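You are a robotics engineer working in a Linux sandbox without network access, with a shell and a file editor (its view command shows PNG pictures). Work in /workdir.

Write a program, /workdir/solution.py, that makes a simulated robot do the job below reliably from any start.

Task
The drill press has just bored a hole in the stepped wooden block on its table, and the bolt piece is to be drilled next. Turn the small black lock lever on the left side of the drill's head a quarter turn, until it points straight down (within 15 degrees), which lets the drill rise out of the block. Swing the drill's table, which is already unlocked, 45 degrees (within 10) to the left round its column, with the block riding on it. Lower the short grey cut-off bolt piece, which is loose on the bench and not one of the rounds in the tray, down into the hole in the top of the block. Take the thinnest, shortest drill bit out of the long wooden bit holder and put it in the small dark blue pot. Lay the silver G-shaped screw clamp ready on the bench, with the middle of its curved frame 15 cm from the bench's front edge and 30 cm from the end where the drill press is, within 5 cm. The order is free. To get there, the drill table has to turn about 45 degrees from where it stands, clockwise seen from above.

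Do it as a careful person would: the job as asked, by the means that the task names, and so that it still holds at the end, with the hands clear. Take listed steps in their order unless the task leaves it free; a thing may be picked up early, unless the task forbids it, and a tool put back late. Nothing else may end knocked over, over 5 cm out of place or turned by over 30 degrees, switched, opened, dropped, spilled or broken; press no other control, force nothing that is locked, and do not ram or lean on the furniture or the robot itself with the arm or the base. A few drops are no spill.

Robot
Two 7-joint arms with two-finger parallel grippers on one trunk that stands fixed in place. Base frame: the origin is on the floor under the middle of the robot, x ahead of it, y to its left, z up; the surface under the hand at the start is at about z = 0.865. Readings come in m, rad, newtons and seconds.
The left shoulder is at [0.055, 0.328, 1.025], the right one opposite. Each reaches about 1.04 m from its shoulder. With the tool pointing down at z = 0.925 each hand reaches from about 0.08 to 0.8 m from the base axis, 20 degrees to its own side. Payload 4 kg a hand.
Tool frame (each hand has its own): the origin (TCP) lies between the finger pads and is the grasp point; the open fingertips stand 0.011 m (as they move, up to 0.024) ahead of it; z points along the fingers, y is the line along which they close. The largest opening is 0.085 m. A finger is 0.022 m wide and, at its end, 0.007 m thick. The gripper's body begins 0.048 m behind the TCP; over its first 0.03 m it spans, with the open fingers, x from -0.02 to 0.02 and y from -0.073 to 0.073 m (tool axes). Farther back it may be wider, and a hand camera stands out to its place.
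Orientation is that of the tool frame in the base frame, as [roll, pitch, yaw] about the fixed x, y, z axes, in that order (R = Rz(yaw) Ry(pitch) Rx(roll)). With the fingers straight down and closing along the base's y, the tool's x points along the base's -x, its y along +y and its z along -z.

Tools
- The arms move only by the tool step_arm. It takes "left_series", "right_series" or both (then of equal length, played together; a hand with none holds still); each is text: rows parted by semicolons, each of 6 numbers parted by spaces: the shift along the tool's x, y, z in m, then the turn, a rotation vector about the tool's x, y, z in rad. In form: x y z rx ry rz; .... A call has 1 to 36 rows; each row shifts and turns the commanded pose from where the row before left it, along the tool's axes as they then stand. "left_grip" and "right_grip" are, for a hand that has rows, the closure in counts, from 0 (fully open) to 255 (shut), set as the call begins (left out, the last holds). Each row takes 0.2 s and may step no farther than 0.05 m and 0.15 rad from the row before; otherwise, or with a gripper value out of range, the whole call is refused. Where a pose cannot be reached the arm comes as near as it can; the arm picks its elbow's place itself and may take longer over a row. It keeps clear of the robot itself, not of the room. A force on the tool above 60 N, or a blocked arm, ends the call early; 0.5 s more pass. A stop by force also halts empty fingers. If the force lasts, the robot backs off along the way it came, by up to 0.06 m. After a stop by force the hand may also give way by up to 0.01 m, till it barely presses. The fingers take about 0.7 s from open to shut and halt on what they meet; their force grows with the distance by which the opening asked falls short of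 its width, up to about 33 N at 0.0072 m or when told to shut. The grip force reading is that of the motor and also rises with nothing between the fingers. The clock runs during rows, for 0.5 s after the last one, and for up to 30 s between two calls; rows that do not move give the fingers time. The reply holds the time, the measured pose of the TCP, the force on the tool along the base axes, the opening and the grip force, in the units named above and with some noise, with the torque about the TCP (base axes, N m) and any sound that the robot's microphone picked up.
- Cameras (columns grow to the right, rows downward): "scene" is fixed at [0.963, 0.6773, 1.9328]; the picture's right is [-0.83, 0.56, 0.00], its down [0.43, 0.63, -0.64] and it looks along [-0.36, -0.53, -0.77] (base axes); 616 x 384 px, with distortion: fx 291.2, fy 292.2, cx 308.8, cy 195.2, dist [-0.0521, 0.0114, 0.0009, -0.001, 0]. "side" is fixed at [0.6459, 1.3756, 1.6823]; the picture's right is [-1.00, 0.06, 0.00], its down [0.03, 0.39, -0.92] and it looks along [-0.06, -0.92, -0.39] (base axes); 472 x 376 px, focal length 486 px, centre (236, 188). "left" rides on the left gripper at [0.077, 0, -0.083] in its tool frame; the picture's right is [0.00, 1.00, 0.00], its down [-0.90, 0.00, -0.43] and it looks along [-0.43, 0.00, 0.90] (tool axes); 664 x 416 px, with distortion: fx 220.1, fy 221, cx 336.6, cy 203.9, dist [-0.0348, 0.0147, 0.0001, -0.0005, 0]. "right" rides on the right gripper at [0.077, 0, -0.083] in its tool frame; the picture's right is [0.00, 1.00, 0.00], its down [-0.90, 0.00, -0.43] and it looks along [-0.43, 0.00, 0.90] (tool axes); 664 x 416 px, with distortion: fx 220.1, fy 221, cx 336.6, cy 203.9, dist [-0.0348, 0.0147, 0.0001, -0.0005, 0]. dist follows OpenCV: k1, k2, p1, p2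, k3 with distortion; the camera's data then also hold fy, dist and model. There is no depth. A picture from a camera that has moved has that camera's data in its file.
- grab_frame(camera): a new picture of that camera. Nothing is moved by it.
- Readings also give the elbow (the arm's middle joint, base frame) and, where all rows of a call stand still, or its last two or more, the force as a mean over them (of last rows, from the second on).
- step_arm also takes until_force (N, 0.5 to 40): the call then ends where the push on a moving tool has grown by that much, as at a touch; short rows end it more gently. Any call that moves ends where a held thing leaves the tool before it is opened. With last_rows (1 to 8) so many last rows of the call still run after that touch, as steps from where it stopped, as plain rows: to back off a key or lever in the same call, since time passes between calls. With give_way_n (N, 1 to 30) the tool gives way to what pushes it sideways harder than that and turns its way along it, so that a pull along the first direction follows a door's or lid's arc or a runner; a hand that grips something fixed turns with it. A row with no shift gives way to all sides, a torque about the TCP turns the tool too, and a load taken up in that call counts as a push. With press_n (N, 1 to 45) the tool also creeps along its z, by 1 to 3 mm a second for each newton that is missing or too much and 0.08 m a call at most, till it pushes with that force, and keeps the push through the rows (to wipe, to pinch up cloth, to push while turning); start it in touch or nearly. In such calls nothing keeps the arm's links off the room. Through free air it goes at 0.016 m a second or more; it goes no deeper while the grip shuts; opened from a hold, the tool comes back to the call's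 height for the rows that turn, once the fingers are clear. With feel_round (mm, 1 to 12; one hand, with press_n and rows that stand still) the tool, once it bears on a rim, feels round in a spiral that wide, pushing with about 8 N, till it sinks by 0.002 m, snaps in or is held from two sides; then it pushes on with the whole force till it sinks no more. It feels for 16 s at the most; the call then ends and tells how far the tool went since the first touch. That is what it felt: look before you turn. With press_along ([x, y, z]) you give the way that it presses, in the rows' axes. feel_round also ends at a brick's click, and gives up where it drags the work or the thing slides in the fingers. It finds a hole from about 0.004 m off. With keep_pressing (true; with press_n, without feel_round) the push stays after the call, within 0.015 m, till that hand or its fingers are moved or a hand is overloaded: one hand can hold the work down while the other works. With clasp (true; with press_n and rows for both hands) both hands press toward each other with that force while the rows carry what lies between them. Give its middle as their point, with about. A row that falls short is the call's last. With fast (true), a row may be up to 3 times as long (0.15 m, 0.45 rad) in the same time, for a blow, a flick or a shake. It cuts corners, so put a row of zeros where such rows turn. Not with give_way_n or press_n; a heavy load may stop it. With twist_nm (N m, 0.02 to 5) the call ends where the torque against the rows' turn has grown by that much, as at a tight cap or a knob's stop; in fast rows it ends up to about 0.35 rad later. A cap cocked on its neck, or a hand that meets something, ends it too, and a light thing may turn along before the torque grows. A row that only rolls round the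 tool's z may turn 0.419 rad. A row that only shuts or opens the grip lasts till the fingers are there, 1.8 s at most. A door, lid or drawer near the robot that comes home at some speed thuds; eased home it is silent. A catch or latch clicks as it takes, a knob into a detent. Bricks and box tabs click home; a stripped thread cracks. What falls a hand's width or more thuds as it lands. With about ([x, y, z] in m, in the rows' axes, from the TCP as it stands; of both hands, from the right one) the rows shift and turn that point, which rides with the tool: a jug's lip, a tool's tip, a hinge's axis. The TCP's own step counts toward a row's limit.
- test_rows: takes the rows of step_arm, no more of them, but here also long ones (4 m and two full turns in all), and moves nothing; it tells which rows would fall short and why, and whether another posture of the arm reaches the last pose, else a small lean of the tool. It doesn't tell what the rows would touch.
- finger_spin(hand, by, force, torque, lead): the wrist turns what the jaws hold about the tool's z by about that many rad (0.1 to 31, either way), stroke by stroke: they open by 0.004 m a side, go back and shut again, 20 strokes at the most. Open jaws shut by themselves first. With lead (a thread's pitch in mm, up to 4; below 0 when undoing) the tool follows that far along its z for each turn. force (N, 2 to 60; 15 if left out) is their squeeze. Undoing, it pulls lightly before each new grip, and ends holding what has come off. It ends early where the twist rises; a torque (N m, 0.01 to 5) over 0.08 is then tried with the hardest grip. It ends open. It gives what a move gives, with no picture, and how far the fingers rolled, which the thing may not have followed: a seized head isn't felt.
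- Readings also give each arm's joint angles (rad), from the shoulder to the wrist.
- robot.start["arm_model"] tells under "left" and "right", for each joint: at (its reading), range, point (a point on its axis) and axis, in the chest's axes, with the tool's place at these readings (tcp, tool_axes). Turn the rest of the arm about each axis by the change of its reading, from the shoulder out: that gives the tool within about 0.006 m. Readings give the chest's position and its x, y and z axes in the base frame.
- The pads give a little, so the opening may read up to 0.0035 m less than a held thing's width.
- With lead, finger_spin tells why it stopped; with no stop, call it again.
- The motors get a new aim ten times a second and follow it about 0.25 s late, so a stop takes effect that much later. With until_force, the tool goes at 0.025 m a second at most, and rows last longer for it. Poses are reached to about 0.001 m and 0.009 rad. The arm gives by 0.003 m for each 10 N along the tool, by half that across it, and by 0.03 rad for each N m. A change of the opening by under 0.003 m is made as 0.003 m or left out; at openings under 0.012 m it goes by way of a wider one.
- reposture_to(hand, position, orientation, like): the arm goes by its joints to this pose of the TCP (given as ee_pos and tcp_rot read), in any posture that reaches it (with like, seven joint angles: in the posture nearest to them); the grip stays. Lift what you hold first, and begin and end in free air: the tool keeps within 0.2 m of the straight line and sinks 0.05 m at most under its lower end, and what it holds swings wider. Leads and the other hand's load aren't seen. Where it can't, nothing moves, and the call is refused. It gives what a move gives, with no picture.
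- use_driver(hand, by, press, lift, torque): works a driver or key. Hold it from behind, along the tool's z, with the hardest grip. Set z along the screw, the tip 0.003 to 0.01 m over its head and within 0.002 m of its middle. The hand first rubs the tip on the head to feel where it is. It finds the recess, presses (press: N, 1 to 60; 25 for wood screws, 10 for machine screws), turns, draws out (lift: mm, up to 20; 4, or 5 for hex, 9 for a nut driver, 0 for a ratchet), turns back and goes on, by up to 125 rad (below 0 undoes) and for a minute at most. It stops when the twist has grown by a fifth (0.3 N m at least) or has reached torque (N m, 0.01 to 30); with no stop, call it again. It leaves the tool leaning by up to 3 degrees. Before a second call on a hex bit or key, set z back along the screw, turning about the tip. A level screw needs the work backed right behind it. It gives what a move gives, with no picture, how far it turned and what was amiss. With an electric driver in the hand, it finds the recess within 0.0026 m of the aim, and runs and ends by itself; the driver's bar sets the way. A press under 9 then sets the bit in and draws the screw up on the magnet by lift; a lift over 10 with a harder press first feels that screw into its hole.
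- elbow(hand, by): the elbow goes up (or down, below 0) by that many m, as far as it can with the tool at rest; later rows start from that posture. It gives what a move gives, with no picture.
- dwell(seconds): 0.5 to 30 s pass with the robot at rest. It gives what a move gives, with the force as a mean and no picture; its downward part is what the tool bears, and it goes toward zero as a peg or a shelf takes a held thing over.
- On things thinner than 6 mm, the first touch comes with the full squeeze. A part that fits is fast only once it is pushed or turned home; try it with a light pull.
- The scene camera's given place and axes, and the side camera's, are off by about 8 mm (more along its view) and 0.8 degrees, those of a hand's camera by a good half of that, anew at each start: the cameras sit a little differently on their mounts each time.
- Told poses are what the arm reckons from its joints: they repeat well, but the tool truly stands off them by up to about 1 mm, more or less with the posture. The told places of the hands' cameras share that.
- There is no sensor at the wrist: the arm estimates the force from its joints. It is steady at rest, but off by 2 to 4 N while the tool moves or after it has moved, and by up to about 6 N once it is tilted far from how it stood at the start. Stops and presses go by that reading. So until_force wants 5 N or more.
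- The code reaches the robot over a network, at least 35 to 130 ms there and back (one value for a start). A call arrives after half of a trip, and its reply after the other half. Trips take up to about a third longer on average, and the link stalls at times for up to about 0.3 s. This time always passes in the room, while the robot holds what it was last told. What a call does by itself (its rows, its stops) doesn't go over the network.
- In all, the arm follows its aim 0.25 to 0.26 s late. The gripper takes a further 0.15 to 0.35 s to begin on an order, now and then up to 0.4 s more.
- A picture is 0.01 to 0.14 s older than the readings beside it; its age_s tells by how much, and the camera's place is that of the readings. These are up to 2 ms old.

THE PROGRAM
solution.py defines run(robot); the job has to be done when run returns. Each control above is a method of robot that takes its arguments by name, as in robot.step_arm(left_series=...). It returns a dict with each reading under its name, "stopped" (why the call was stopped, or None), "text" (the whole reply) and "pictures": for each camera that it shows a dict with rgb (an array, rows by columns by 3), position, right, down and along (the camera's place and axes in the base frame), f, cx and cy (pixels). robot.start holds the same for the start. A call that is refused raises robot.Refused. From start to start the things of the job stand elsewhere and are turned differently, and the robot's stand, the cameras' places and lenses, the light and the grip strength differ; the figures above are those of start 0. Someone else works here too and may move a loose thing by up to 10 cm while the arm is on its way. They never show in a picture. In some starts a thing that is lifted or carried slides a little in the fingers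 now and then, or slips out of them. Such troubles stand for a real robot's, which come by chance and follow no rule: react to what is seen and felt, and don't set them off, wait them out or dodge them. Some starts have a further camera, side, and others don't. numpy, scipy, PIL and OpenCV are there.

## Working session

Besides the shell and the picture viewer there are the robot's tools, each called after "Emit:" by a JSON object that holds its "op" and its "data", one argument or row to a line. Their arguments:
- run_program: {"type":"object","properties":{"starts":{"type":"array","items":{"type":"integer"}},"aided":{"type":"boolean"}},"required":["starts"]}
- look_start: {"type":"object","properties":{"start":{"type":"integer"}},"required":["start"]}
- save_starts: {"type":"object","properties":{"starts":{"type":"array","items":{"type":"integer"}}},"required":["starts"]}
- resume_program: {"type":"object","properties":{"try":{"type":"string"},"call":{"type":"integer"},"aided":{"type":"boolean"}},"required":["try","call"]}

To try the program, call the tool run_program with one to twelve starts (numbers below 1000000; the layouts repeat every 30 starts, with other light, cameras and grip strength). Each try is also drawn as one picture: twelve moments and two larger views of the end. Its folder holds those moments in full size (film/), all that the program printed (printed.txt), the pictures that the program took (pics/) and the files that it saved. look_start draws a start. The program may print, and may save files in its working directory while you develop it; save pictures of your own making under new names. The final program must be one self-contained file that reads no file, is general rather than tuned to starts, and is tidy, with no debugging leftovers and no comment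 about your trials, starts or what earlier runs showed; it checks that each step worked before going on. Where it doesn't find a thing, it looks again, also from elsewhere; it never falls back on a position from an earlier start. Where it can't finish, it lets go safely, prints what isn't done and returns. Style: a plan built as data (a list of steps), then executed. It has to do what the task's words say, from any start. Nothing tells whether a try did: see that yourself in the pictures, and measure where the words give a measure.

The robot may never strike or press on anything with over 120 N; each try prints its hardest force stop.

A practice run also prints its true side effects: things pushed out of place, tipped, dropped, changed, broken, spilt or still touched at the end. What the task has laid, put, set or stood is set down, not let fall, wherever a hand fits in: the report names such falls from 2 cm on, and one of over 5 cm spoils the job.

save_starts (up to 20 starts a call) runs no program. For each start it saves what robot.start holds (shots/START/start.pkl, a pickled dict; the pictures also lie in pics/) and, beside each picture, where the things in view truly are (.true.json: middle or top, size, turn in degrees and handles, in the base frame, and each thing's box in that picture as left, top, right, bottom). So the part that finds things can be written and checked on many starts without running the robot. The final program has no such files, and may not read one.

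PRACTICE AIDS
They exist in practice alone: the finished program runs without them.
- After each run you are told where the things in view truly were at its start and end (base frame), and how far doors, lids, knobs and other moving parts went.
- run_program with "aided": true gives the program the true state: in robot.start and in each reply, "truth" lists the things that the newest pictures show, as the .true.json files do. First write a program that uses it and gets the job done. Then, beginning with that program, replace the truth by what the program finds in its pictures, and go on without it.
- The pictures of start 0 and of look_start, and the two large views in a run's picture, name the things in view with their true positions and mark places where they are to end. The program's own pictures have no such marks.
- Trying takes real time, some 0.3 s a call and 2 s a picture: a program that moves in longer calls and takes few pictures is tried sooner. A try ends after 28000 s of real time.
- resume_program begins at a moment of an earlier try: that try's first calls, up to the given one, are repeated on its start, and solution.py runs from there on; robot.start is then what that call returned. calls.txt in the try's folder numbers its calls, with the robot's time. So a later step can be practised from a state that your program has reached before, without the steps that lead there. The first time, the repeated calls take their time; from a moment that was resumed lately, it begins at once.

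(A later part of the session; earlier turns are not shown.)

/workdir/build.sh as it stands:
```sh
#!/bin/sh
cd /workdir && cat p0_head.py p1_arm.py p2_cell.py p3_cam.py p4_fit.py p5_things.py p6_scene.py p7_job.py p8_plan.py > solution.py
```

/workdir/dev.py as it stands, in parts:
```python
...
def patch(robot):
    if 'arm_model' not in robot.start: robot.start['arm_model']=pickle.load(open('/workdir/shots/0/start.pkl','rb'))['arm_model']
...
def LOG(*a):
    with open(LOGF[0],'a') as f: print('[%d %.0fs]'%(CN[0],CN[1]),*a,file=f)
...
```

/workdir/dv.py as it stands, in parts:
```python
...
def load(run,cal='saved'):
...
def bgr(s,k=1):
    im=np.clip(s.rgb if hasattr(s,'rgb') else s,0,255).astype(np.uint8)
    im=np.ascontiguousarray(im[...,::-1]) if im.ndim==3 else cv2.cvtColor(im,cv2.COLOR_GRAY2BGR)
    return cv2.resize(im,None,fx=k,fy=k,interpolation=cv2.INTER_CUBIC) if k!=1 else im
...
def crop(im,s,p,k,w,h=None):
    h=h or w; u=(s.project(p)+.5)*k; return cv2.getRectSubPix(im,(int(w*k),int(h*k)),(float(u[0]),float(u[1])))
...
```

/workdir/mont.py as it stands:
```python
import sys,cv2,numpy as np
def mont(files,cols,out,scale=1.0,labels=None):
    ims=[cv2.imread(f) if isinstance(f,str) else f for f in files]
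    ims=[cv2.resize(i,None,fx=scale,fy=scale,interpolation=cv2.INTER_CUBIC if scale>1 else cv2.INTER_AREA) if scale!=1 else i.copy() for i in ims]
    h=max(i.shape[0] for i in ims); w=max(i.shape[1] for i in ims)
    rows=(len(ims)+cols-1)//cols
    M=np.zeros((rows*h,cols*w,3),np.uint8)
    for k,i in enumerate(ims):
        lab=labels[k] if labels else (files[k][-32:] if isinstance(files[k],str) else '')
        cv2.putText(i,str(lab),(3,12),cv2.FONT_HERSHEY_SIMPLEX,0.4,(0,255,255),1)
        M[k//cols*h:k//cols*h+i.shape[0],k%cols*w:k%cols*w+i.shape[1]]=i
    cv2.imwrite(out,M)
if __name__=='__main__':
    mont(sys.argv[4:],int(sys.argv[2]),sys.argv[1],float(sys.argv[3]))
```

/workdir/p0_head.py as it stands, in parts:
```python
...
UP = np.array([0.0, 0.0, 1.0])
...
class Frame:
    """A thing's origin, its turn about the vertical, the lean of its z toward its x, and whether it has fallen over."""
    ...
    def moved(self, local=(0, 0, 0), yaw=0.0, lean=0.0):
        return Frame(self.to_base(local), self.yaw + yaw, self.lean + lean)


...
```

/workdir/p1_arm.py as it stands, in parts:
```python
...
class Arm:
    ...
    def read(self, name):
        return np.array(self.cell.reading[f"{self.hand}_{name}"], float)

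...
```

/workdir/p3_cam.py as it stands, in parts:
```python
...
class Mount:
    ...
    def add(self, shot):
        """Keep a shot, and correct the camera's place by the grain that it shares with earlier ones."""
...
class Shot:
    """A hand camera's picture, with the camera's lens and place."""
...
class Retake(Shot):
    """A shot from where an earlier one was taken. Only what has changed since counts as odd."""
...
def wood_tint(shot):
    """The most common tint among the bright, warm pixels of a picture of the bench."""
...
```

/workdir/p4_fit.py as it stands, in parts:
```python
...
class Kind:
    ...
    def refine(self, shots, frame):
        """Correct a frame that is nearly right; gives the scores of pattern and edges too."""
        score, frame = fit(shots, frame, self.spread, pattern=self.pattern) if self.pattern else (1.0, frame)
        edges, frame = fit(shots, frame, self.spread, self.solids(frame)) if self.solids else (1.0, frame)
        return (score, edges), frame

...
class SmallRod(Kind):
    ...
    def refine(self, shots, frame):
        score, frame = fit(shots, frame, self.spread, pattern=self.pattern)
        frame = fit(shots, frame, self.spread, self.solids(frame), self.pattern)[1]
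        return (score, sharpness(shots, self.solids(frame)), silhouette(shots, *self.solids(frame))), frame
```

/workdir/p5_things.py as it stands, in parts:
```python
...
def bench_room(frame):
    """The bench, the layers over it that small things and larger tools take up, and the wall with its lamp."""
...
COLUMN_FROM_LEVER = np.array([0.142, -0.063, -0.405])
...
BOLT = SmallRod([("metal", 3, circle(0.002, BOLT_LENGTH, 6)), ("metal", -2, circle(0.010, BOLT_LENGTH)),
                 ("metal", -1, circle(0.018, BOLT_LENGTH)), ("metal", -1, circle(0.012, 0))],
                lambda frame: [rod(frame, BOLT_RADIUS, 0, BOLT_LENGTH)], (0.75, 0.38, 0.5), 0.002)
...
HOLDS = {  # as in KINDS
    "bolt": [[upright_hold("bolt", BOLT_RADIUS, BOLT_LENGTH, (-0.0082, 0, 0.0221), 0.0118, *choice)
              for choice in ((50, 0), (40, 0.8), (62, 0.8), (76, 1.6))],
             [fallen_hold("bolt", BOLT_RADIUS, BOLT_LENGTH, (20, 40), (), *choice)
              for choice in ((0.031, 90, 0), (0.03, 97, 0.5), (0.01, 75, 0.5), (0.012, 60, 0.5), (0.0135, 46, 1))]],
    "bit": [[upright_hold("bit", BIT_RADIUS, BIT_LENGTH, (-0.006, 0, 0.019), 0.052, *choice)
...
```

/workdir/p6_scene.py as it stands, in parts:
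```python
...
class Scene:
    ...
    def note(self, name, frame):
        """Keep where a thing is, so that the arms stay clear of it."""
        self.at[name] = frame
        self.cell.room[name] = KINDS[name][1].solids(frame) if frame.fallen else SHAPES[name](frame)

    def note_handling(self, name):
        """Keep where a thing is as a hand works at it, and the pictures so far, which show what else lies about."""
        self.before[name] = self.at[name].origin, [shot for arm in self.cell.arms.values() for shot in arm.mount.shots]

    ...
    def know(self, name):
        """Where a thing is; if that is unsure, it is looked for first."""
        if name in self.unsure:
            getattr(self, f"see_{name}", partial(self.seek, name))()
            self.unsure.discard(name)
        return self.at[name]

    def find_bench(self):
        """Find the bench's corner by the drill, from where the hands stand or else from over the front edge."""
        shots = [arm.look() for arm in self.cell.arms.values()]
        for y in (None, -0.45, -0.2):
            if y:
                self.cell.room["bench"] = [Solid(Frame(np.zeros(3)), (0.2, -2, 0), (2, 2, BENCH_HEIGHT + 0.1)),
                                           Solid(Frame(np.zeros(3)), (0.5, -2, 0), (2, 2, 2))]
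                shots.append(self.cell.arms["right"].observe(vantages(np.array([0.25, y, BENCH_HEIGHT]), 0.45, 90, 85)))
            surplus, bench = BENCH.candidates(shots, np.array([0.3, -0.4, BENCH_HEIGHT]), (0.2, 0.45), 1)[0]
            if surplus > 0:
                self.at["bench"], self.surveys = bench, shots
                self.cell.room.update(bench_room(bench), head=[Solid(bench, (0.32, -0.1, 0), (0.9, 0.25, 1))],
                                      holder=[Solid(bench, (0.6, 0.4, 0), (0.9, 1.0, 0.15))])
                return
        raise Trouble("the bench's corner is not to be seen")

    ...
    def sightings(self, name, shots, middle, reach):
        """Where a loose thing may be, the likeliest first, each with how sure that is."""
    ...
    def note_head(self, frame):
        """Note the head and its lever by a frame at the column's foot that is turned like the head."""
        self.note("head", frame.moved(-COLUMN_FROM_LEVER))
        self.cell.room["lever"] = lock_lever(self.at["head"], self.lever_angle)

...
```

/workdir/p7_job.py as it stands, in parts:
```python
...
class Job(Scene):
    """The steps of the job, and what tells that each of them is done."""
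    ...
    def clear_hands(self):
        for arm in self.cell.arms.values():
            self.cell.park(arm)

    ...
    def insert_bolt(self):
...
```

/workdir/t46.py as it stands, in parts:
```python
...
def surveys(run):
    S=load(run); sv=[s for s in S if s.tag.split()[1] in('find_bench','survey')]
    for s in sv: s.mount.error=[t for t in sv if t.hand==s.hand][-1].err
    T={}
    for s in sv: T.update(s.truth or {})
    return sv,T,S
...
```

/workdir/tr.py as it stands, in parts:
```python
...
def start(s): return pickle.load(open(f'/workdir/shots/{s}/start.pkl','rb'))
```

```bash
cd /workdir && cat > res.py <<'EOF'
"""rebuild a Job from an aided try's log, for resume_program"""
import re,dev,dv
from dv import *
def rebuild(robot,run,call):
    dev.patch(robot); j=Job(robot); fr={}
    for line in open(f'/workdir/runs/{run}/log.txt'):
        m=re.match(r'\[(\d+) \d+s\]\s+note (\w+) \[([^]]*)\] ([-0-9.]+) (FALLEN)?',line)
        if m and int(m[1])<=call: fr[m[2]]=Frame(np.array(m[3].split(),float),float(m[4]),fallen=bool(m[5]))
    B=j.at['bench']=fr['drill'].moved((-0.581,-0.08,0)); j.cell.room.update(bench_room(B))
    for n,f in fr.items(): j.note(n,f)
    j.lever_angle,j.drill_is_up=90,True; j.note_head(fr['head'].moved(COLUMN_FROM_LEVER))
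    with open(f'/workdir/runs/{run}/shots.pkl','rb') as f:
        while True:
            try: r=pickle.load(f)
            except EOFError: break
            if int(r[7].split()[0])>call: break
            m=j.cell.arms[r[0]].mount; s=Shot(r[1],m,(r[2],r[3]),r[4],r[5])
            if m.wood is None: m.wood=wood_tint(s)
            m.error=r[8]; m.shots.append(s); m.matches=[None]*40
            if 'survey' in r[7] or 'find_bench' in r[7]: j.surveys.append(s)
            if 'push_table/see_table' in r[7]: j.table_shots=(j.table_shots+[s])[-2:]
    return j
EOF
cat > solution.py <<'EOF'
import sys,os; sys.path.insert(0,'/workdir')
import dev,res
from dv import *
def run(robot):
    if robot.start['right_grip_width']>0.015:
        j=res.rebuild(robot,'073_start234',339); j.note_handling('bolt'); j.unsure.add('bolt'); a=j.cell.arms['right']
        f=j.cell.call
        def call(c,**k):
            r=f(c,**k)
            if c=='elbow': dev.LOG('ELBOW',a.q,a.read('elbow'),a.place,r['stopped'])
            return r
        j.cell.call=call; dev.LOG('start',a.q,a.read('elbow'))
        j.know('bolt'); print(j.inside); j.clear_hands()
    else:
        j=res.rebuild(robot,'073_start224',253); j.note_handling('bolt'); j.unsure.add('bolt'); a=j.cell.arms['right']
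        del j.cell.room['bolt']; a.hold=HOLDS['bolt'][1][0]; j.cell.parked.add(a.other)
        j.pick=lambda *k: a
        j.insert_bolt.__func__.__get__(j); j.unsure.discard('bolt'); j.insert_bolt(); j.unsure.add('bolt'); j.know('bolt'); print(j.inside); j.clear_hands()
EOF
```

```text
(no output)
```

Emit:
{"op": "resume_program", "data": {
  "try": "073_start234",
  "call": 339,
  "aided": true
}}

```text
start 234: the program ran to its end; ended at 860 s after 17 calls; force stops 0; side effects: none; picture: runs/074_start234/film.png
truly, at the start (base frame, m): quill lock lever middle [0.61, -0.203, 1.272], turned to 90.0 degrees (shut 0.0, open 90.0); drill table middle [0.676, -0.247, 0.978], turned to 0.0 degrees (shut 0.0, open 60.0); cut-off bolt piece middle [0.295, -0.006, 0.878], turned -34.0 degrees; holding block bore top [0.652, -0.261, 1.009], turned -90.0 degrees; 3 mm drill bit middle [0.91, 0.486, 0.903], turned 30.0 degrees; dip pot middle [0.822, 0.094, 0.89], turned -25.0 degrees; rusty screw clamp middle [0.569, 0.093, 0.877], turned -80.0 degrees; workbench top [0.65, 0.59, 0.865], turned -90.0 degrees; stop button middle [0.592, -0.285, 1.289], slid to -0.0 (shut 0.0, open 0.004); start button middle [0.589, -0.247, 1.289], slid to -0.0 (shut 0.0, open 0.004); chuck sleeve middle [0.652, -0.261, 1.155], turned to 0.0 degrees (shut -290.0, open 700.0); 9.5 mm drill bit middle [0.652, -0.261, 1.089], turned -90.0 degrees; speed dial middle [0.582, -0.267, 1.319], turned to -0.0 degrees (shut 0.0, open 220.0); chuck collar middle [0.652, -0.261, 1.179], turned to -0.0 degrees (shut 0.0, open 360.0); vice screw middle [0.57, 0.419, 0.908], turned to -0.0 degrees (shut -4200.0, open 3540.0); quill middle [0.652, -0.261, 1.256], slid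 to -0.0 (shut -0.036, open 0.014)
truly, at the end (base frame, m): quill lock lever middle [0.635, -0.201, 1.247], turned to -0.0 degrees (shut 0.0, open 90.0); drill table middle [0.709, -0.173, 0.978], turned to 45.1 degrees (shut 0.0, open 60.0); cut-off bolt piece middle [0.685, -0.166, 1.023], turned -126.0 degrees; holding block bore top [0.685, -0.167, 1.009], turned -136.0 degrees; dip pot middle [0.822, 0.094, 0.89], turned -25.0 degrees; rusty screw clamp middle [0.569, 0.093, 0.877], turned -80.0 degrees; workbench top [0.65, 0.59, 0.865], turned -90.0 degrees; pine offcut middle [0.55, 0.74, 0.875], turned -78.0 degrees; vice jaw middle [0.57, 0.51, 0.897], slid to -0.0 (shut -0.035, open 0.03); drill vice middle [0.57, 0.497, 0.893], turned -90.0 degrees; vice screw middle [0.57, 0.419, 0.908], turned to -0.0 degrees (shut -4200.0, open 3540.0); pine packer middle [0.64, 0.73, 0.881], turned -98.0 degrees; middle bench drawer middle [0.401, 0.52, 0.743], slid to 0.0 (shut 0.0, open 0.34)
truly, parts that move: quill lock lever turns from 0 (shut) to 90 (open) degrees: 90 at the start, -0 to 90 on the way, -0 at the end; drill table turns from 0 (shut) to 60 (open) degrees: 0 at the start, 0 to 45.1 on the way, 45.1 at the end; stop button slides from 0 (shut) to 4 (open) mm: -0 at the start, -0 to -0 on the way, -0 at the end; start button slides from 0 (shut) to 4 (open) mm: -0 at the start, -0 to -0 on the way, -0 at the end; chuck sleeve turns from -290 (shut) to 700 (open) degrees: 0 at the start, 0 to 0 on the way, 0 at the end; speed dial turns from 0 (shut) to 220 (open) degrees: -0 at the start, -0 to -0 on the way, -0 at the end; chuck collar turns from 0 (shut) to 360 (open) degrees: -0 at the start, -0 to -0 on the way, -0 at the end; vice screw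 turns from -4200 (shut) to 3540 (open) degrees: -0 at the start, -0 to -0 on the way, -0 at the end
{'bolt'}
```

Emit:
{"op": "resume_program", "data": {
  "try": "073_start224",
  "call": 253,
  "aided": true
}}

```text
start 224: the program ran to its end; ended at 646 s after 25 calls; force stops 0; side effects: none; picture: runs/075_start224/film.png
truly, at the start (base frame, m): quill lock lever middle [0.61, -0.303, 1.272], turned to 90.0 degrees (shut 0.0, open 90.0); drill table middle [0.676, -0.347, 0.978], turned to 0.0 degrees (shut 0.0, open 60.0); cut-off bolt piece middle [0.348, -0.095, 0.878], turned -74.0 degrees; holding block bore top [0.652, -0.361, 1.009], turned -90.0 degrees; 3 mm drill bit middle [0.91, 0.386, 0.903], turned 30.0 degrees; dip pot middle [0.814, 0.14, 0.89], turned 25.0 degrees; rusty screw clamp middle [0.544, 0.097, 0.877], turned -86.0 degrees; workbench top [0.65, 0.49, 0.865], turned -90.0 degrees; start button middle [0.589, -0.347, 1.289], slid to -0.0 (shut 0.0, open 0.004); chuck sleeve middle [0.652, -0.361, 1.155], turned to 0.0 degrees (shut -290.0, open 700.0); 9.5 mm drill bit middle [0.652, -0.361, 1.089], turned -90.0 degrees; chuck collar middle [0.652, -0.361, 1.179], turned to -0.0 degrees (shut 0.0, open 360.0); speed dial middle [0.582, -0.367, 1.319], turned to -0.0 degrees (shut 0.0, open 220.0); vice screw middle [0.57, 0.319, 0.908], turned to -0.0 degrees (shut -4200.0, open 3540.0); split holding block middle [0.652, -0.355, 1.01], turned -90.0 degrees; quill middle [0.652, -0.361, 1.256], slid to -0.0 (shut -0.036, open 0.014)
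truly, at the end (base frame, m): quill lock lever middle [0.635, -0.301, 1.247], turned to -0.0 degrees (shut 0.0, open 90.0); drill table middle [0.709, -0.273, 0.978], turned to 45.2 degrees (shut 0.0, open 60.0); cut-off bolt piece middle [0.683, -0.266, 1.023], turned 148.0 degrees; holding block bore top [0.683, -0.266, 1.009], turned -136.0 degrees; dip pot middle [0.814, 0.14, 0.89], turned 25.0 degrees; rusty screw clamp middle [0.544, 0.097, 0.877], turned -86.0 degrees; workbench top [0.65, 0.49, 0.865], turned -90.0 degrees; pine offcut middle [0.55, 0.64, 0.875], turned -78.0 degrees; speed dial middle [0.582, -0.367, 1.319], turned to -0.0 degrees (shut 0.0, open 220.0); start button middle [0.589, -0.347, 1.289], slid to -0.0 (shut 0.0, open 0.004); feed handle middle [0.692, -0.443, 1.298], turned to -121.3 degrees (shut -122.0, open 48.0); chuck sleeve middle [0.652, -0.361, 1.191], turned to 0.0 degrees (shut -290.0, open 700.0); chuck collar middle [0.652, -0.361, 1.215], turned to -0.0 degrees (shut 0.0, open 360.0); 9.5 mm drill bit middle [0.652, -0.361, 1.125], turned -90.0 degrees; pine packer middle [0.64, 0.63, 0.881], turned -98.0 degrees; quill middle [0.652, -0.361, 1.292], slid to -0.036 (shut -0.036, open 0.014)
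truly, parts that move: quill lock lever turns from 0 (shut) to 90 (open) degrees: 90 at the start, -0 to 90 on the way, -0 at the end; drill table turns from 0 (shut) to 60 (open) degrees: 0 at the start, 0 to 45.2 on the way, 45.2 at the end; start button slides from 0 (shut) to 4 (open) mm: -0 at the start, -0 to -0 on the way, -0 at the end; chuck sleeve turns from -290 (shut) to 700 (open) degrees: 0 at the start, 0 to 0 on the way, 0 at the end; chuck collar turns from 0 (shut) to 360 (open) degrees: -0 at the start, -0 to -0 on the way, -0 at the end; speed dial turns from 0 (shut) to 220 (open) degrees: -0 at the start, -0 to -0 on the way, -0 at the end; vice screw turns from -4200 (shut) to 3540 (open) degrees: -0 at the start, -0 to -0 on the way, -0 at the end; quill slides from -36 (shut) to 14 (open) mm: -0 at the start, -36 to -0 on the way, -36 at the end
{'bolt'}
```

```bash
cd /workdir && cp old/final_064.py solution.py; for d in runs/074* runs/075*; do echo $d; grep -vE "note|fit" $d/log.txt | sed -E 's/ +/ /g' | cut -c1-140; done
```

```text
runs/074_start234
[0 0s] start [-1.792 -1.386 -1.463 1.37 -0.169 0.785 -1.232] [0.1411 0.0771 1.096 ]
[1 820s] step r [ 0.6702 -0.1522 1.0935] F [ 0.3 -1.1 -2.2] w 0.0232 f0 
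[2 824s] ELBOW [-1.827 -1.143 -1.864 1.372 0.475 0.826 -1.691] [0.145 0.0459 1.1939] [ 0.6702 -0.1525 1.0936] None
[2 824s] reposture REPOSTURE right cpu1.9
[3 827s] step r [ 0.6702 -0.1523 1.0936] F [ 0.1 -0.8 0. ] w 0.0232 f0 
[4 832s] ELBOW [-2.079 -0.871 -2.543 1.384 1.152 1.147 -2.089] [ 0.2031 -0.0379 1.293 ] [ 0.6702 -0.1524 1.0932] None
[4 832s] reposture REPOSTURE right cpu2.1
[5 834s] step r [ 0.6001 -0.0822 1.1057] F [ 0.6 -1. -1.4] w 0.0232 f0 
[6 839s] step r [ 0.367 -0.6325 1.174 ] F [ 1.1 -0.1 -2.6] w 0.0232 f0 
[7 840s] step r [ 0.454 -0.7169 1.1753] F [-2.3 1. 0.9] w 0.0232 f0 
[7 840s] reach r 24 ways az -50 p 70 cost 0.0 q [-1.4 0.6 -1.3 1.1 0.8 1.6 -0.6] cpu9.5
[8 846s] step l [ 0.6084 -0.0706 1.11 ] F [-0.1 0.9 -1.1] w 0.0852 f0 
[9 848s] step l [ 0.6096 -0.0715 1.1078] F [ 0.3 1.3 -0.2] w 0.0852 f0 
[9 848s] reach l 112 ways az -52 p 30 cost 0.5 q [-0.1 0.5 -0.9 1.7 0.5 0.1 -0. ] cpu0.2
[11 849s] look see_bolt/see_table
[12 851s] step l [ 0.655 -0.11 1.0819] F [ 0.1 0.4 -1.3] w 0.0852 f0 
[13 851s] step l [ 0.6548 -0.1105 1.0815] F [-1.2 1.1 -1.3] w 0.0852 f0 
[13 851s] reach l 112 ways az -63 p 53 cost 0.0 q [ 0.2 0.8 -0.8 0.9 0.3 1. 0.4] cpu0.1
[15 852s] look see_bolt/see_table
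[15 852s] shows_bolt True cpu0.1
[16 859s] step l [0.3728 0.6462 1.1754] F [-1.6 0.5 0.2] w 0.0852 f0 
[17 860s] step l [0.3727 0.646 1.1742] F [-0.9 1.2 0. ] w 0.0852 f0 
[17 860s] reach l 24 ways az 50 p 45 cost 0.0 q [-0.9 -0.2 -0.1 1.9 0.1 0.7 -0.2] cpu0.2
runs/075_start224
[1 592s] HELD bolt [-6. -0. 20.] vs foot [ 8. -8. 9.] tilt 130 yaw 152.0 w 0.0093 T 
[1 592s] step r [ 0.536 -0.2575 1.0849] F [ 0.4 -0.7 3.9] w 0.0093 f31 
[2 594s] HELD bolt [-5. 0. 19.] vs foot [ 8. -8. 9.] tilt 130 yaw 151.0 w 0.0093 T 
[2 594s] step r [ 0.6562 -0.2391 1.0834] F [-0.3 -0.8 1.5] w 0.0093 f31 
[2 594s] reach r 24 ways az -45 p -0 cost 0.0 q [ 0.2 0.6 -0.5 1.3 -2.2 -1.3 1.5] cpu2.0
[3 595s] HELD bolt [-6. 0. 19.] vs foot [ 7. -8. 10.] tilt 130 yaw 151.0 w 0.0093 T 
[4 595s] HELD bolt [-6. 0. 19.] vs foot [ 7. -8. 10.] tilt 130 yaw 151.0 w 0.0093 T 
[4 595s] look insert_bolt/hook_bolt
[5 598s] HELD bolt [-6. 0. 19.] vs foot [ 3. -3. 13.] tilt 162 yaw 146.0 w 0.0093 T 
[5 598s] step r [ 0.6803 -0.2602 1.0656] F [ 1.8 -1.7 0. ] w 0.0093 f31 
[6 600s] HELD bolt [-6. -0. 19.] vs foot [ 3. -3. 13.] tilt 162 yaw 146.0 w 0.0093 T 
[6 600s] step r [ 0.6805 -0.2607 1.0596] F [ 2.4 -0.7 2.1] w 0.0093 f30 {'until_force': 6} stopped in row 7 (right hand): the force on the t
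[7 608s] HELD bolt [-6. -0. 19.] vs foot [ 3. -3. 13.] tilt 163 yaw 146.0 w 0.0093 T 
[7 608s] step r [ 0.676 -0.2572 1.0574] F [ 1.2 -1.2 3.3] w 0.0093 f31 {'until_force': 12} 
[8 615s] HELD bolt [-5. 0. 20.] vs foot [ 2. -2. 15.] tilt 173 yaw 146.0 w 0.0093 T 
[8 615s] step r [ 0.6755 -0.2565 1.0543] F [0.9 0. 3.1] w 0.0093 f31 {'until_force': 12} 
[9 623s] HELD bolt [-6. 0. 19.] vs foot [-0. -0. 14.] tilt 179 yaw 146.0 w 0.0093 T 
[9 623s] step r [ 0.6756 -0.2571 1.0457] F [ 1.9 -0.2 2.5] w 0.0093 f31 {'until_force': 12} 
[10 624s] HELD bolt [-6. 1. 19.] vs foot [-0. -1. 14.] tilt 180 yaw 146.0 w 0.0093 T 
[10 624s] step r [ 0.6757 -0.2569 1.045 ] F [ 1.8 -0.2 3. ] w 0.0093 f31 {'until_force': 12} 
[11 626s] HELD bolt [-5. -0. 20.] vs foot [ 1. 0. 15.] tilt 180 yaw 146.0 w 0.0093 T 
[11 626s] MOVED block [ 0.69 -0.271 1.009] -> [ 0.683 -0.266 1.009] tilt None yaw -136.0
[11 626s] step r [ 0.6689 -0.2525 1.0453] F [ 3.6 -0.5 2.2] w 0.0093 f31 {'until_force': 12} 
[12 626s] MOVED bolt [ 0.683 -0.266 1.04 ] -> [ 0.683 -0.266 1.023] tilt 180 yaw 148.0
[12 626s] step r [ 0.6689 -0.2525 1.0453] F [ 3.4 -0.6 2.4] w 0.0232 f0 {'right_grip': 185} 
[13 628s] step r [ 0.669 -0.2525 1.0908] F [ 2.6 -1.2 2.8] w 0.0232 f0 
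[14 630s] step r [ 0.5928 -0.1829 1.1081] F [ 1.4 -2.1 2.6] w 0.0232 f0 
[15 630s] step r [ 0.5926 -0.1832 1.1081] F [ 1.9 -1.2 2.2] w 0.0232 f0 
[15 630s] reach r 112 ways az -43 p 30 cost 0.0 q [ 0.5 0.5 -0.3 1.6 -1.9 -1.4 1.1] cpu0.2
[16 632s] step r [ 0.5927 -0.1831 1.1082] F [ 2. -1.2 2.2] w 0.0849 f0 {'right_grip': 0} 
[18 633s] look see_bolt/see_table
[19 635s] step r [ 0.6535 -0.2108 1.0817] F [-0.5 -0.7 0.3] w 0.0849 f0 
[20 636s] step r [ 0.6536 -0.21 1.0826] F [-0.6 -1.8 1.1] w 0.0849 f0 
[20 636s] reach r 112 ways az -63 p 53 cost 0.0 q [ 0.4 0.7 -0.4 0.9 -2.3 -1.6 1.4] cpu0.2
[22 637s] look see_bolt/see_table
[22 637s] shows_bolt True cpu0.1
[23 641s] step r [ 0.4177 -0.257 1.1632] F [ 1. -0.4 1.3] w 0.0849 f0 
[24 644s] step r [ 0.2157 -0.4776 1.2549] F [-0.3 -2.1 2.6] w 0.0849 f0 
[25 646s] step r [ 0.3821 -0.6461 1.1757] F [ 0.4 -0.6 1.7] w 0.0849 f0 
[25 646s] reach r 24 ways az -50 p 45 cost 0.0 q [ 0.6 -0.4 0.9 1.9 -2.3 -0.9 2.2] cpu1.1
```

```bash
cd /workdir && cat > t59.py <<'EOF'
import res,tr,dev
from dv import *
class R:
    start=tr.start(24); Refused=Exception
dev.LOGF[0]='/tmp/l.txt'
j=res.rebuild(R(),'073_start234',116); j.note_handling('bolt'); j.before['bolt']=(np.array([0.295,-0.006,0.865]),j.before['bolt'][1]); j.unsure.add('bolt')
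k=res.rebuild(R(),'073_start234',126)
new=[s for a in k.cell.arms.values() for s in a.mount.shots[len(j.cell.arms[a.hand].mount.shots):]]
sh=[Retake(n,o) for n,o in zip(new,j.table_shots)]
for s,f in j.sightings('bolt',sh,j.at['block'].origin,0.02)[:4]: print(round(s,2),f.origin,f.fallen)
T=Frame(np.array([0.581,-0.26,0.899])); print(BOLT.refine(sh,T)); print(BOLT.refine(new,T))
ims=[]
for s in sh:
    ims+=[crop(bgr(s,4),s,T.origin+0.01*UP,4,70),crop(bgr(s.odd*255,4),s,T.origin+0.01*UP,4,70)]
cv2.imwrite('v.png',np.hstack(ims))
EOF
python3 t59.py; ./build.sh; awk 'length>120' solution.py | wc -l; python3 -m pyflakes solution.py 2>&1 | head; wc -l solution.py
```

```text
-0.17 [ 0.5794 -0.2654  0.899 ] True
-0.46 [ 0.5856 -0.2503  0.899 ] False
-0.61 [ 0.573  -0.1714  0.899 ] False
-0.65 [ 0.6635 -0.0795  0.987 ] False
((0.682576696892016, 0.26337688399198333, np.float64(0.1725161202337545)), Frame(origin=array([ 0.5856, -0.2503,  0.899 ]), yaw=np.float64(0.0), lean=0.0, fallen=False))
((0.5280647896395251, 0.38315173858612495, np.float64(0.3653455897697685)), Frame(origin=array([ 0.5827, -0.2592,  0.899 ]), yaw=np.float64(0.0), lean=0.0, fallen=False))
0
python3.13: No module named pyflakes
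2089 solution.py
```

View /workdir/v.png

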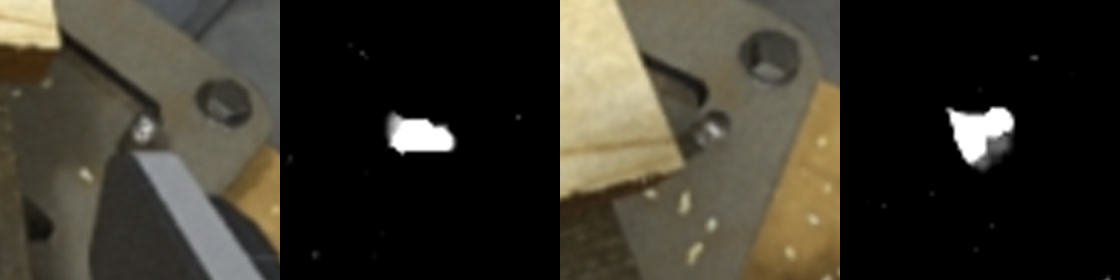

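```bash
cd /workdir && ./build.sh && python3 -c "import ast;ast.parse(open('solution.py').read())" && cp solution.py old/final_076.py && mkdir -p old/parts_076 && cp p?_*.py old/parts_076/ && grep -nE "open\(|pickle|truth|import os|start ?[0-9]" solution.py; df -h /workdir | tail -1
```

```text
/dev/vda        252G  4.5G   77G   6% /
```

Emit:
{"op": "run_program", "data": {
  "starts": [235,236,237,238,239]
}}

```text
start 235: the program ran to its end; ended at 489 s after 216 calls; force stops 0; side effects: none; picture: runs/076_start235/film.png
truly, at the start (base frame, m): quill lock lever middle [0.61, -0.403, 1.272], turned to 90.0 degrees (shut 0.0, open 90.0); drill table middle [0.676, -0.447, 0.978], turned to 0.0 degrees (shut 0.0, open 60.0); cut-off bolt piece middle [0.568, -0.087, 0.878], turned 25.0 degrees; holding block bore top [0.652, -0.461, 1.009], turned -90.0 degrees; dip pot middle [1.003, -0.08, 0.89], turned -55.0 degrees; rusty screw clamp middle [0.541, 0.038, 0.877], turned -84.0 degrees; workbench top [0.65, 0.39, 0.865], turned -90.0 degrees; start button middle [0.589, -0.447, 1.289], slid to -0.0 (shut 0.0, open 0.004); vice jaw middle [0.57, 0.31, 0.897], slid to -0.0 (shut -0.035, open 0.03); chuck sleeve middle [0.652, -0.461, 1.155], turned to 0.0 degrees (shut -290.0, open 700.0); 9.5 mm drill bit middle [0.652, -0.461, 1.089], turned -90.0 degrees; stop button middle [0.592, -0.485, 1.289], slid to -0.0 (shut 0.0, open 0.004); chuck collar middle [0.652, -0.461, 1.179], turned to -0.0 degrees (shut 0.0, open 360.0); speed dial middle [0.582, -0.467, 1.319], turned to -0.0 degrees (shut 0.0, open 220.0); vice screw middle [0.57, 0.219, 0.908], turned to -0.0 degrees (shut -4200.0, open 3540.0); drill vice middle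 [0.57, 0.297, 0.893], turned -90.0 degrees
truly, at the end (base frame, m): quill lock lever middle [0.635, -0.401, 1.247], turned to -0.0 degrees (shut 0.0, open 90.0); drill table middle [0.709, -0.373, 0.978], turned to 45.2 degrees (shut 0.0, open 60.0); cut-off bolt piece middle [0.682, -0.363, 1.023], turned -85.0 degrees; holding block bore top [0.682, -0.363, 1.009], turned -136.0 degrees; dip pot middle [1.003, -0.08, 0.89], turned -55.0 degrees; rusty screw clamp middle [0.342, -0.239, 0.877], turned -84.0 degrees; workbench top [0.65, 0.39, 0.865], turned -90.0 degrees; stop button middle [0.592, -0.485, 1.289], slid to -0.0 (shut 0.0, open 0.004); speed dial middle [0.582, -0.467, 1.319], turned to -0.0 degrees (shut 0.0, open 220.0); start button middle [0.589, -0.447, 1.289], slid to -0.0 (shut 0.0, open 0.004); chuck sleeve middle [0.652, -0.461, 1.191], turned to 0.0 degrees (shut -290.0, open 700.0); chuck collar middle [0.652, -0.461, 1.215], turned to -0.0 degrees (shut 0.0, open 360.0); 9.5 mm drill bit middle [0.652, -0.461, 1.125], turned -90.0 degrees; quill middle [0.652, -0.461, 1.292], slid to -0.036 (shut -0.036, open 0.014); feed handle middle [0.692, -0.543, 1.298], turned to -121.3 degrees (shut -122.0, open 48.0); pine offcut middle [0.55, 0.54, 0.875], turned -78.0 degrees
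truly, parts that move: quill lock lever turns from 0 (shut) to 90 (open) degrees: 90 at the start, -0 to 90 on the way, -0 at the end; drill table turns from 0 (shut) to 60 (open) degrees: 0 at the start, 0 to 45.2 on the way, 45.2 at the end; start button slides from 0 (shut) to 4 (open) mm: -0 at the start, -0 to -0 on the way, -0 at the end; vice jaw slides from -35 (shut) to 30 (open) mm: -0 at the start, -0 to -0 on the way, -0 at the end; chuck sleeve turns from -290 (shut) to 700 (open) degrees: 0 at the start, 0 to 0 on the way, 0 at the end; stop button slides from 0 (shut) to 4 (open) mm: -0 at the start, -0 to -0 on the way, -0 at the end; chuck collar turns from 0 (shut) to 360 (open) degrees: -0 at the start, -0 to -0 on the way, -0 at the end; speed dial turns from 0 (shut) to 220 (open) degrees: -0 at the start, -0 to -0 on the way, -0 at the end
The job is done.

start 236: the program ran to its end; ended at 479 s after 216 calls; force stops 0; side effects: none; picture: runs/076_start236/film.png
truly, at the start (base frame, m): quill lock lever middle [0.61, -0.403, 1.272], turned to 90.0 degrees (shut 0.0, open 90.0); drill table middle [0.676, -0.447, 0.978], turned to 0.0 degrees (shut 0.0, open 60.0); cut-off bolt piece middle [0.381, -0.223, 0.878], turned 121.0 degrees; holding block bore top [0.652, -0.461, 1.009], turned -90.0 degrees; dip pot middle [1.01, 0.069, 0.89], turned 98.0 degrees; rusty screw clamp middle [0.552, -0.005, 0.877], turned -90.0 degrees; workbench top [0.65, 0.39, 0.865], turned -90.0 degrees; start button middle [0.589, -0.447, 1.289], slid to -0.0 (shut 0.0, open 0.004); vice jaw middle [0.57, 0.31, 0.897], slid to -0.0 (shut -0.035, open 0.03); chuck sleeve middle [0.652, -0.461, 1.155], turned to 0.0 degrees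 (shut -290.0, open 700.0); 9.5 mm drill bit middle [0.652, -0.461, 1.089], turned -90.0 degrees; stop button middle [0.592, -0.485, 1.289], slid to -0.0 (shut 0.0, open 0.004); chuck collar middle [0.652, -0.461, 1.179], turned to -0.0 degrees (shut 0.0, open 360.0); speed dial middle [0.582, -0.467, 1.319], turned to -0.0 degrees (shut 0.0, open 220.0); vice screw middle [0.57, 0.219, 0.908], turned to -0.0 degrees (shut -4200.0, open 3540.0); drill vice middle [0.57, 0.297, 0.893], turned -90.0 degrees
truly, at the end (base frame, m): quill lock lever middle [0.635, -0.401, 1.247], turned to -0.0 degrees (shut 0.0, open 90.0); drill table middle [0.709, -0.373, 0.978], turned to 45.5 degrees (shut 0.0, open 60.0); cut-off bolt piece middle [0.688, -0.359, 1.023], turned 121.0 degrees; holding block bore top [0.687, -0.359, 1.009], turned -138.0 degrees; dip pot middle [1.01, 0.069, 0.89], turned 98.0 degrees; rusty screw clamp middle [0.34, -0.237, 0.877], turned -90.0 degrees; workbench top [0.65, 0.39, 0.865], turned -90.0 degrees; stop button middle [0.592, -0.485, 1.289], slid to -0.0 (shut 0.0, open 0.004); speed dial middle [0.582, -0.467, 1.319], turned to -0.0 degrees (shut 0.0, open 220.0); feed handle middle [0.692, -0.543, 1.298], turned to -121.3 degrees (shut -122.0, open 48.0); start button middle [0.589, -0.447, 1.289], slid to -0.0 (shut 0.0, open 0.004); chuck sleeve middle [0.652, -0.461, 1.191], turned to 0.0 degrees (shut -290.0, open 700.0); chuck collar middle [0.652, -0.461, 1.215], turned to -0.0 degrees (shut 0.0, open 360.0); 9.5 mm drill bit middle [0.652, -0.461, 1.125], turned -90.0 degrees; quill middle [0.652, -0.461, 1.292], slid to -0.036 (shut -0.036, open 0.014); pine offcut middle [0.55, 0.54, 0.875], turned -78.0 degrees
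truly, parts that move: quill lock lever turns from 0 (shut) to 90 (open) degrees: 90 at the start, -0 to 90 on the way, -0 at the end; drill table turns from 0 (shut) to 60 (open) degrees: 0 at the start, 0 to 45.5 on the way, 45.5 at the end; start button slides from 0 (shut) to 4 (open) mm: -0 at the start, -0 to -0 on the way, -0 at the end; vice jaw slides from -35 (shut) to 30 (open) mm: -0 at the start, -0 to -0 on the way, -0 at the end; chuck sleeve turns from -290 (shut) to 700 (open) degrees: 0 at the start, 0 to 0 on the way, 0 at the end; stop button slides from 0 (shut) to 4 (open) mm: -0 at the start, -0 to -0 on the way, -0 at the end; chuck collar turns from 0 (shut) to 360 (open) degrees: -0 at the start, -0 to -0 on the way, -0 at the end; speed dial turns from 0 (shut) to 220 (open) degrees: -0 at the start, -0 to -0 on the way, -0 at the end
The job is done.

start 237: the program ran to its end; ended at 486 s after 216 calls; force stops 0; side effects: none; picture: runs/076_start237/film.png
truly, at the start (base frame, m): quill lock lever middle [0.61, -0.403, 1.272], turned to 90.0 degrees (shut 0.0, open 90.0); drill table middle [0.676, -0.447, 0.978], turned to 0.0 degrees (shut 0.0, open 60.0); cut-off bolt piece middle [0.582, -0.116, 0.878], turned -4.0 degrees; holding block bore top [0.652, -0.461, 1.009], turned -90.0 degrees; dip pot middle [0.834, 0.1, 0.89], turned -144.0 degrees; rusty screw clamp middle [0.552, -0.005, 0.877], turned -90.0 degrees; workbench top [0.65, 0.39, 0.865], turned -90.0 degrees; start button middle [0.589, -0.447, 1.289], slid to -0.0 (shut 0.0, open 0.004); vice jaw middle [0.57, 0.31, 0.897], slid to -0.0 (shut -0.035, open 0.03); chuck sleeve middle [0.652, -0.461, 1.155], turned to 0.0 degrees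 (shut -290.0, open 700.0); 9.5 mm drill bit middle [0.652, -0.461, 1.089], turned -90.0 degrees; stop button middle [0.592, -0.485, 1.289], slid to -0.0 (shut 0.0, open 0.004); chuck collar middle [0.652, -0.461, 1.179], turned to -0.0 degrees (shut 0.0, open 360.0); speed dial middle [0.582, -0.467, 1.319], turned to -0.0 degrees (shut 0.0, open 220.0); vice screw middle [0.57, 0.219, 0.908], turned to -0.0 degrees (shut -4200.0, open 3540.0); drill vice middle [0.57, 0.297, 0.893], turned -90.0 degrees
truly, at the end (base frame, m): quill lock lever middle [0.635, -0.401, 1.247], turned to -0.0 degrees (shut 0.0, open 90.0); drill table middle [0.709, -0.373, 0.978], turned to 45.4 degrees (shut 0.0, open 60.0); cut-off bolt piece middle [0.688, -0.363, 1.023], turned -143.0 degrees; holding block bore top [0.688, -0.363, 1.009], turned -137.0 degrees; 3 mm drill bit middle [0.847, 0.102, 0.897], turned 15.0 degrees; dip pot middle [0.834, 0.1, 0.89], turned -144.0 degrees; rusty screw clamp middle [0.341, -0.235, 0.877], turned -89.0 degrees; stop button middle [0.592, -0.485, 1.289], slid to -0.0 (shut 0.0, open 0.004); speed dial middle [0.582, -0.467, 1.319], turned to -0.0 degrees (shut 0.0, open 220.0); start button middle [0.589, -0.447, 1.289], slid to -0.0 (shut 0.0, open 0.004); chuck sleeve middle [0.652, -0.461, 1.191], turned to 0.0 degrees (shut -290.0, open 700.0); chuck collar middle [0.652, -0.461, 1.215], turned to -0.0 degrees (shut 0.0, open 360.0); 9.5 mm drill bit middle [0.652, -0.461, 1.125], turned -90.0 degrees; quill middle [0.652, -0.461, 1.292], slid to -0.036 (shut -0.036, open 0.014); feed handle middle [0.692, -0.543, 1.298], turned to -121.3 degrees (shut -122.0, open 48.0); pine offcut middle [0.55, 0.54, 0.875], turned -78.0 degrees
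truly, parts that move: quill lock lever turns from 0 (shut) to 90 (open) degrees: 90 at the start, -0 to 90 on the way, -0 at the end; drill table turns from 0 (shut) to 60 (open) degrees: 0 at the start, 0 to 45.4 on the way, 45.4 at the end; start button slides from 0 (shut) to 4 (open) mm: -0 at the start, -0 to -0 on the way, -0 at the end; vice jaw slides from -35 (shut) to 30 (open) mm: -0 at the start, -0 to -0 on the way, -0 at the end; chuck sleeve turns from -290 (shut) to 700 (open) degrees: 0 at the start, 0 to 0 on the way, 0 at the end; stop button slides from 0 (shut) to 4 (open) mm: -0 at the start, -0 to -0 on the way, -0 at the end; chuck collar turns from 0 (shut) to 360 (open) degrees: -0 at the start, -0 to -0 on the way, -0 at the end; speed dial turns from 0 (shut) to 220 (open) degrees: -0 at the start, -0 to -0 on the way, -0 at the end
The job is done.

start 238: the program ran to its end; ended at 468 s after 222 calls; force stops 0; side effects: none; picture: runs/076_start238/film.png
truly, at the start (base frame, m): quill lock lever middle [0.61, -0.303, 1.272], turned to 90.0 degrees (shut 0.0, open 90.0); drill table middle [0.676, -0.347, 0.978], turned to 0.0 degrees (shut 0.0, open 60.0); cut-off bolt piece middle [0.469, -0.24, 0.878], turned -43.0 degrees; holding block bore top [0.652, -0.361, 1.009], turned -90.0 degrees; 3 mm drill bit middle [0.91, 0.386, 0.903], turned 30.0 degrees; dip pot middle [0.811, 0.186, 0.89], turned -165.0 degrees; rusty screw clamp middle [0.552, 0.095, 0.877], turned -90.0 degrees; workbench top [0.65, 0.49, 0.865], turned -90.0 degrees; chuck sleeve middle [0.652, -0.361, 1.155], turned to 0.0 degrees (shut -290.0, open 700.0); 9.5 mm drill bit middle [0.652, -0.361, 1.089], turned -90.0 degrees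; chuck collar middle [0.652, -0.361, 1.179], turned to -0.0 degrees (shut 0.0, open 360.0); vice screw middle [0.57, 0.319, 0.908], turned to -0.0 degrees (shut -4200.0, open 3540.0); split holding block middle [0.652, -0.355, 1.01], turned -90.0 degrees; quill middle [0.652, -0.361, 1.256], slid to -0.0 (shut -0.036, open 0.014); vice jaw middle [0.57, 0.41, 0.897], slid to -0.0 (shut -0.035, open 0.03); drill vice middle [0.57, 0.397, 0.893], turned -90.0 degrees
truly, at the end (base frame, m): quill lock lever middle [0.635, -0.301, 1.247], turned to -0.0 degrees (shut 0.0, open 90.0); drill table middle [0.71, -0.272, 0.978], turned to 46.2 degrees (shut 0.0, open 60.0); holding block bore top [0.685, -0.265, 1.009], turned -137.0 degrees; dip pot middle [0.811, 0.186, 0.89], turned -165.0 degrees; rusty screw clamp middle [0.342, -0.133, 0.877], turned -90.0 degrees; workbench top [0.65, 0.49, 0.865], turned -90.0 degrees; pine offcut middle [0.55, 0.64, 0.875], turned -78.0 degrees; feed handle middle [0.692, -0.443, 1.298], turned to -121.3 degrees (shut -122.0, open 48.0); chuck sleeve middle [0.652, -0.361, 1.191], turned to 0.0 degrees (shut -290.0, open 700.0); chuck collar middle [0.652, -0.361, 1.215], turned to -0.0 degrees (shut 0.0, open 360.0); 9.5 mm drill bit middle [0.652, -0.361, 1.125], turned -90.0 degrees; pine packer middle [0.64, 0.63, 0.881], turned -98.0 degrees; quill middle [0.652, -0.361, 1.292], slid to -0.036 (shut -0.036, open 0.014); vice jaw middle [0.57, 0.41, 0.897], slid to -0.0 (shut -0.035, open 0.03); drill vice middle [0.57, 0.397, 0.893], turned -90.0 degrees
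truly, parts that move: quill lock lever turns from 0 (shut) to 90 (open) degrees: 90 at the start, -0 to 90 on the way, -0 at the end; drill table turns from 0 (shut) to 60 (open) degrees: 0 at the start, 0 to 46.2 on the way, 46.2 at the end; chuck sleeve turns from -290 (shut) to 700 (open) degrees: 0 at the start, 0 to 0 on the way, 0 at the end; chuck collar turns from 0 (shut) to 360 (open) degrees: -0 at the start, -0 to -0 on the way, -0 at the end; vice screw turns from -4200 (shut) to 3540 (open) degrees: -0 at the start, -0 to -0 on the way, -0 at the end; quill slides from -36 (shut) to 14 (open) mm: -0 at the start, -36 to -0 on the way, -36 at the end; vice jaw slides from -35 (shut) to 30 (open) mm: -0 at the start, -0 to -0 on the way, -0 at the end; clamp pad slides from -34 (shut) to 58 (open) mm: 0 at the start, 0 to 0 on the way, -0 at the end
The job is done.

start 239: the program ran to its end; ended at 506 s after 221 calls; force stops 0; side effects: none; picture: runs/076_start239/film.png
truly, at the start (base frame, m): quill lock lever middle [0.71, -0.303, 1.272], turned to 90.0 degrees (shut 0.0, open 90.0); drill table middle [0.776, -0.347, 0.978], turned to 0.0 degrees (shut 0.0, open 60.0); cut-off bolt piece middle [0.38, -0.224, 0.878], turned 8.0 degrees; holding block bore top [0.752, -0.361, 1.009], turned -90.0 degrees; dip pot middle [0.948, -0.119, 0.89], turned -10.0 degrees; rusty screw clamp middle [0.644, 0.013, 0.877], turned -83.0 degrees; workbench top [0.75, 0.49, 0.865], turned -90.0 degrees; start button middle [0.689, -0.347, 1.289], slid to -0.0 (shut 0.0, open 0.004); speed dial middle [0.682, -0.367, 1.319], turned to -0.0 degrees (shut 0.0, open 220.0); vice screw middle [0.67, 0.319, 0.908], turned to -0.0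 degrees (shut -4200.0, open 3540.0); chuck sleeve middle [0.752, -0.361, 1.155], turned to 0.0 degrees (shut -290.0, open 700.0); 9.5 mm drill bit middle [0.752, -0.361, 1.089], turned -90.0 degrees; chuck collar middle [0.752, -0.361, 1.179], turned to -0.0 degrees (shut 0.0, open 360.0); vice jaw middle [0.67, 0.41, 0.897], slid to -0.0 (shut -0.035, open 0.03); drill vice middle [0.67, 0.397, 0.893], turned -90.0 degrees; split holding block middle [0.752, -0.355, 1.01], turned -90.0 degrees
truly, at the end (base frame, m): quill lock lever middle [0.735, -0.301, 1.247], turned to -0.0 degrees (shut 0.0, open 90.0); drill table middle [0.807, -0.275, 0.978], turned to 44.1 degrees (shut 0.0, open 60.0); holding block bore top [0.78, -0.268, 1.009], turned -136.0 degrees; dip pot middle [0.948, -0.119, 0.89], turned -10.0 degrees; rusty screw clamp middle [0.438, -0.132, 0.877], turned -83.0 degrees; workbench top [0.75, 0.49, 0.865], turned -90.0 degrees; pine offcut middle [0.65, 0.64, 0.875], turned -78.0 degrees; pine packer middle [0.74, 0.63, 0.881], turned -98.0 degrees; speed dial middle [0.682, -0.367, 1.319], turned to -0.0 degrees (shut 0.0, open 220.0); start button middle [0.689, -0.347, 1.289], slid to -0.0 (shut 0.0, open 0.004)
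truly, parts that move: quill lock lever turns from 0 (shut) to 90 (open) degrees: 90 at the start, -0 to 90 on the way, -0 at the end; drill table turns from 0 (shut) to 60 (open) degrees: 0 at the start, 0 to 44.1 on the way, 44.1 at the end; start button slides from 0 (shut) to 4 (open) mm: -0 at the start, -0 to -0 on the way, -0 at the end; speed dial turns from 0 (shut) to 220 (open) degrees: -0 at the start, -0 to -0 on the way, -0 at the end; vice screw turns from -4200 (shut) to 3540 (open) degrees: -0 at the start, -0 to -0 on the way, -0 at the end; chuck sleeve turns from -290 (shut) to 700 (open) degrees: 0 at the start, 0 to 0 on the way, 0 at the end; chuck collar turns from 0 (shut) to 360 (open) degrees: -0 at the start, -0 to -0 on the way, -0 at the end; vice jaw slides from -35 (shut) to 30 (open) mm: -0 at the start, -0 to -0 on the way, -0 at the end
The job is done.
```

```bash
cd /workdir && python3 vf.py 076
```

```text
(no output)
```

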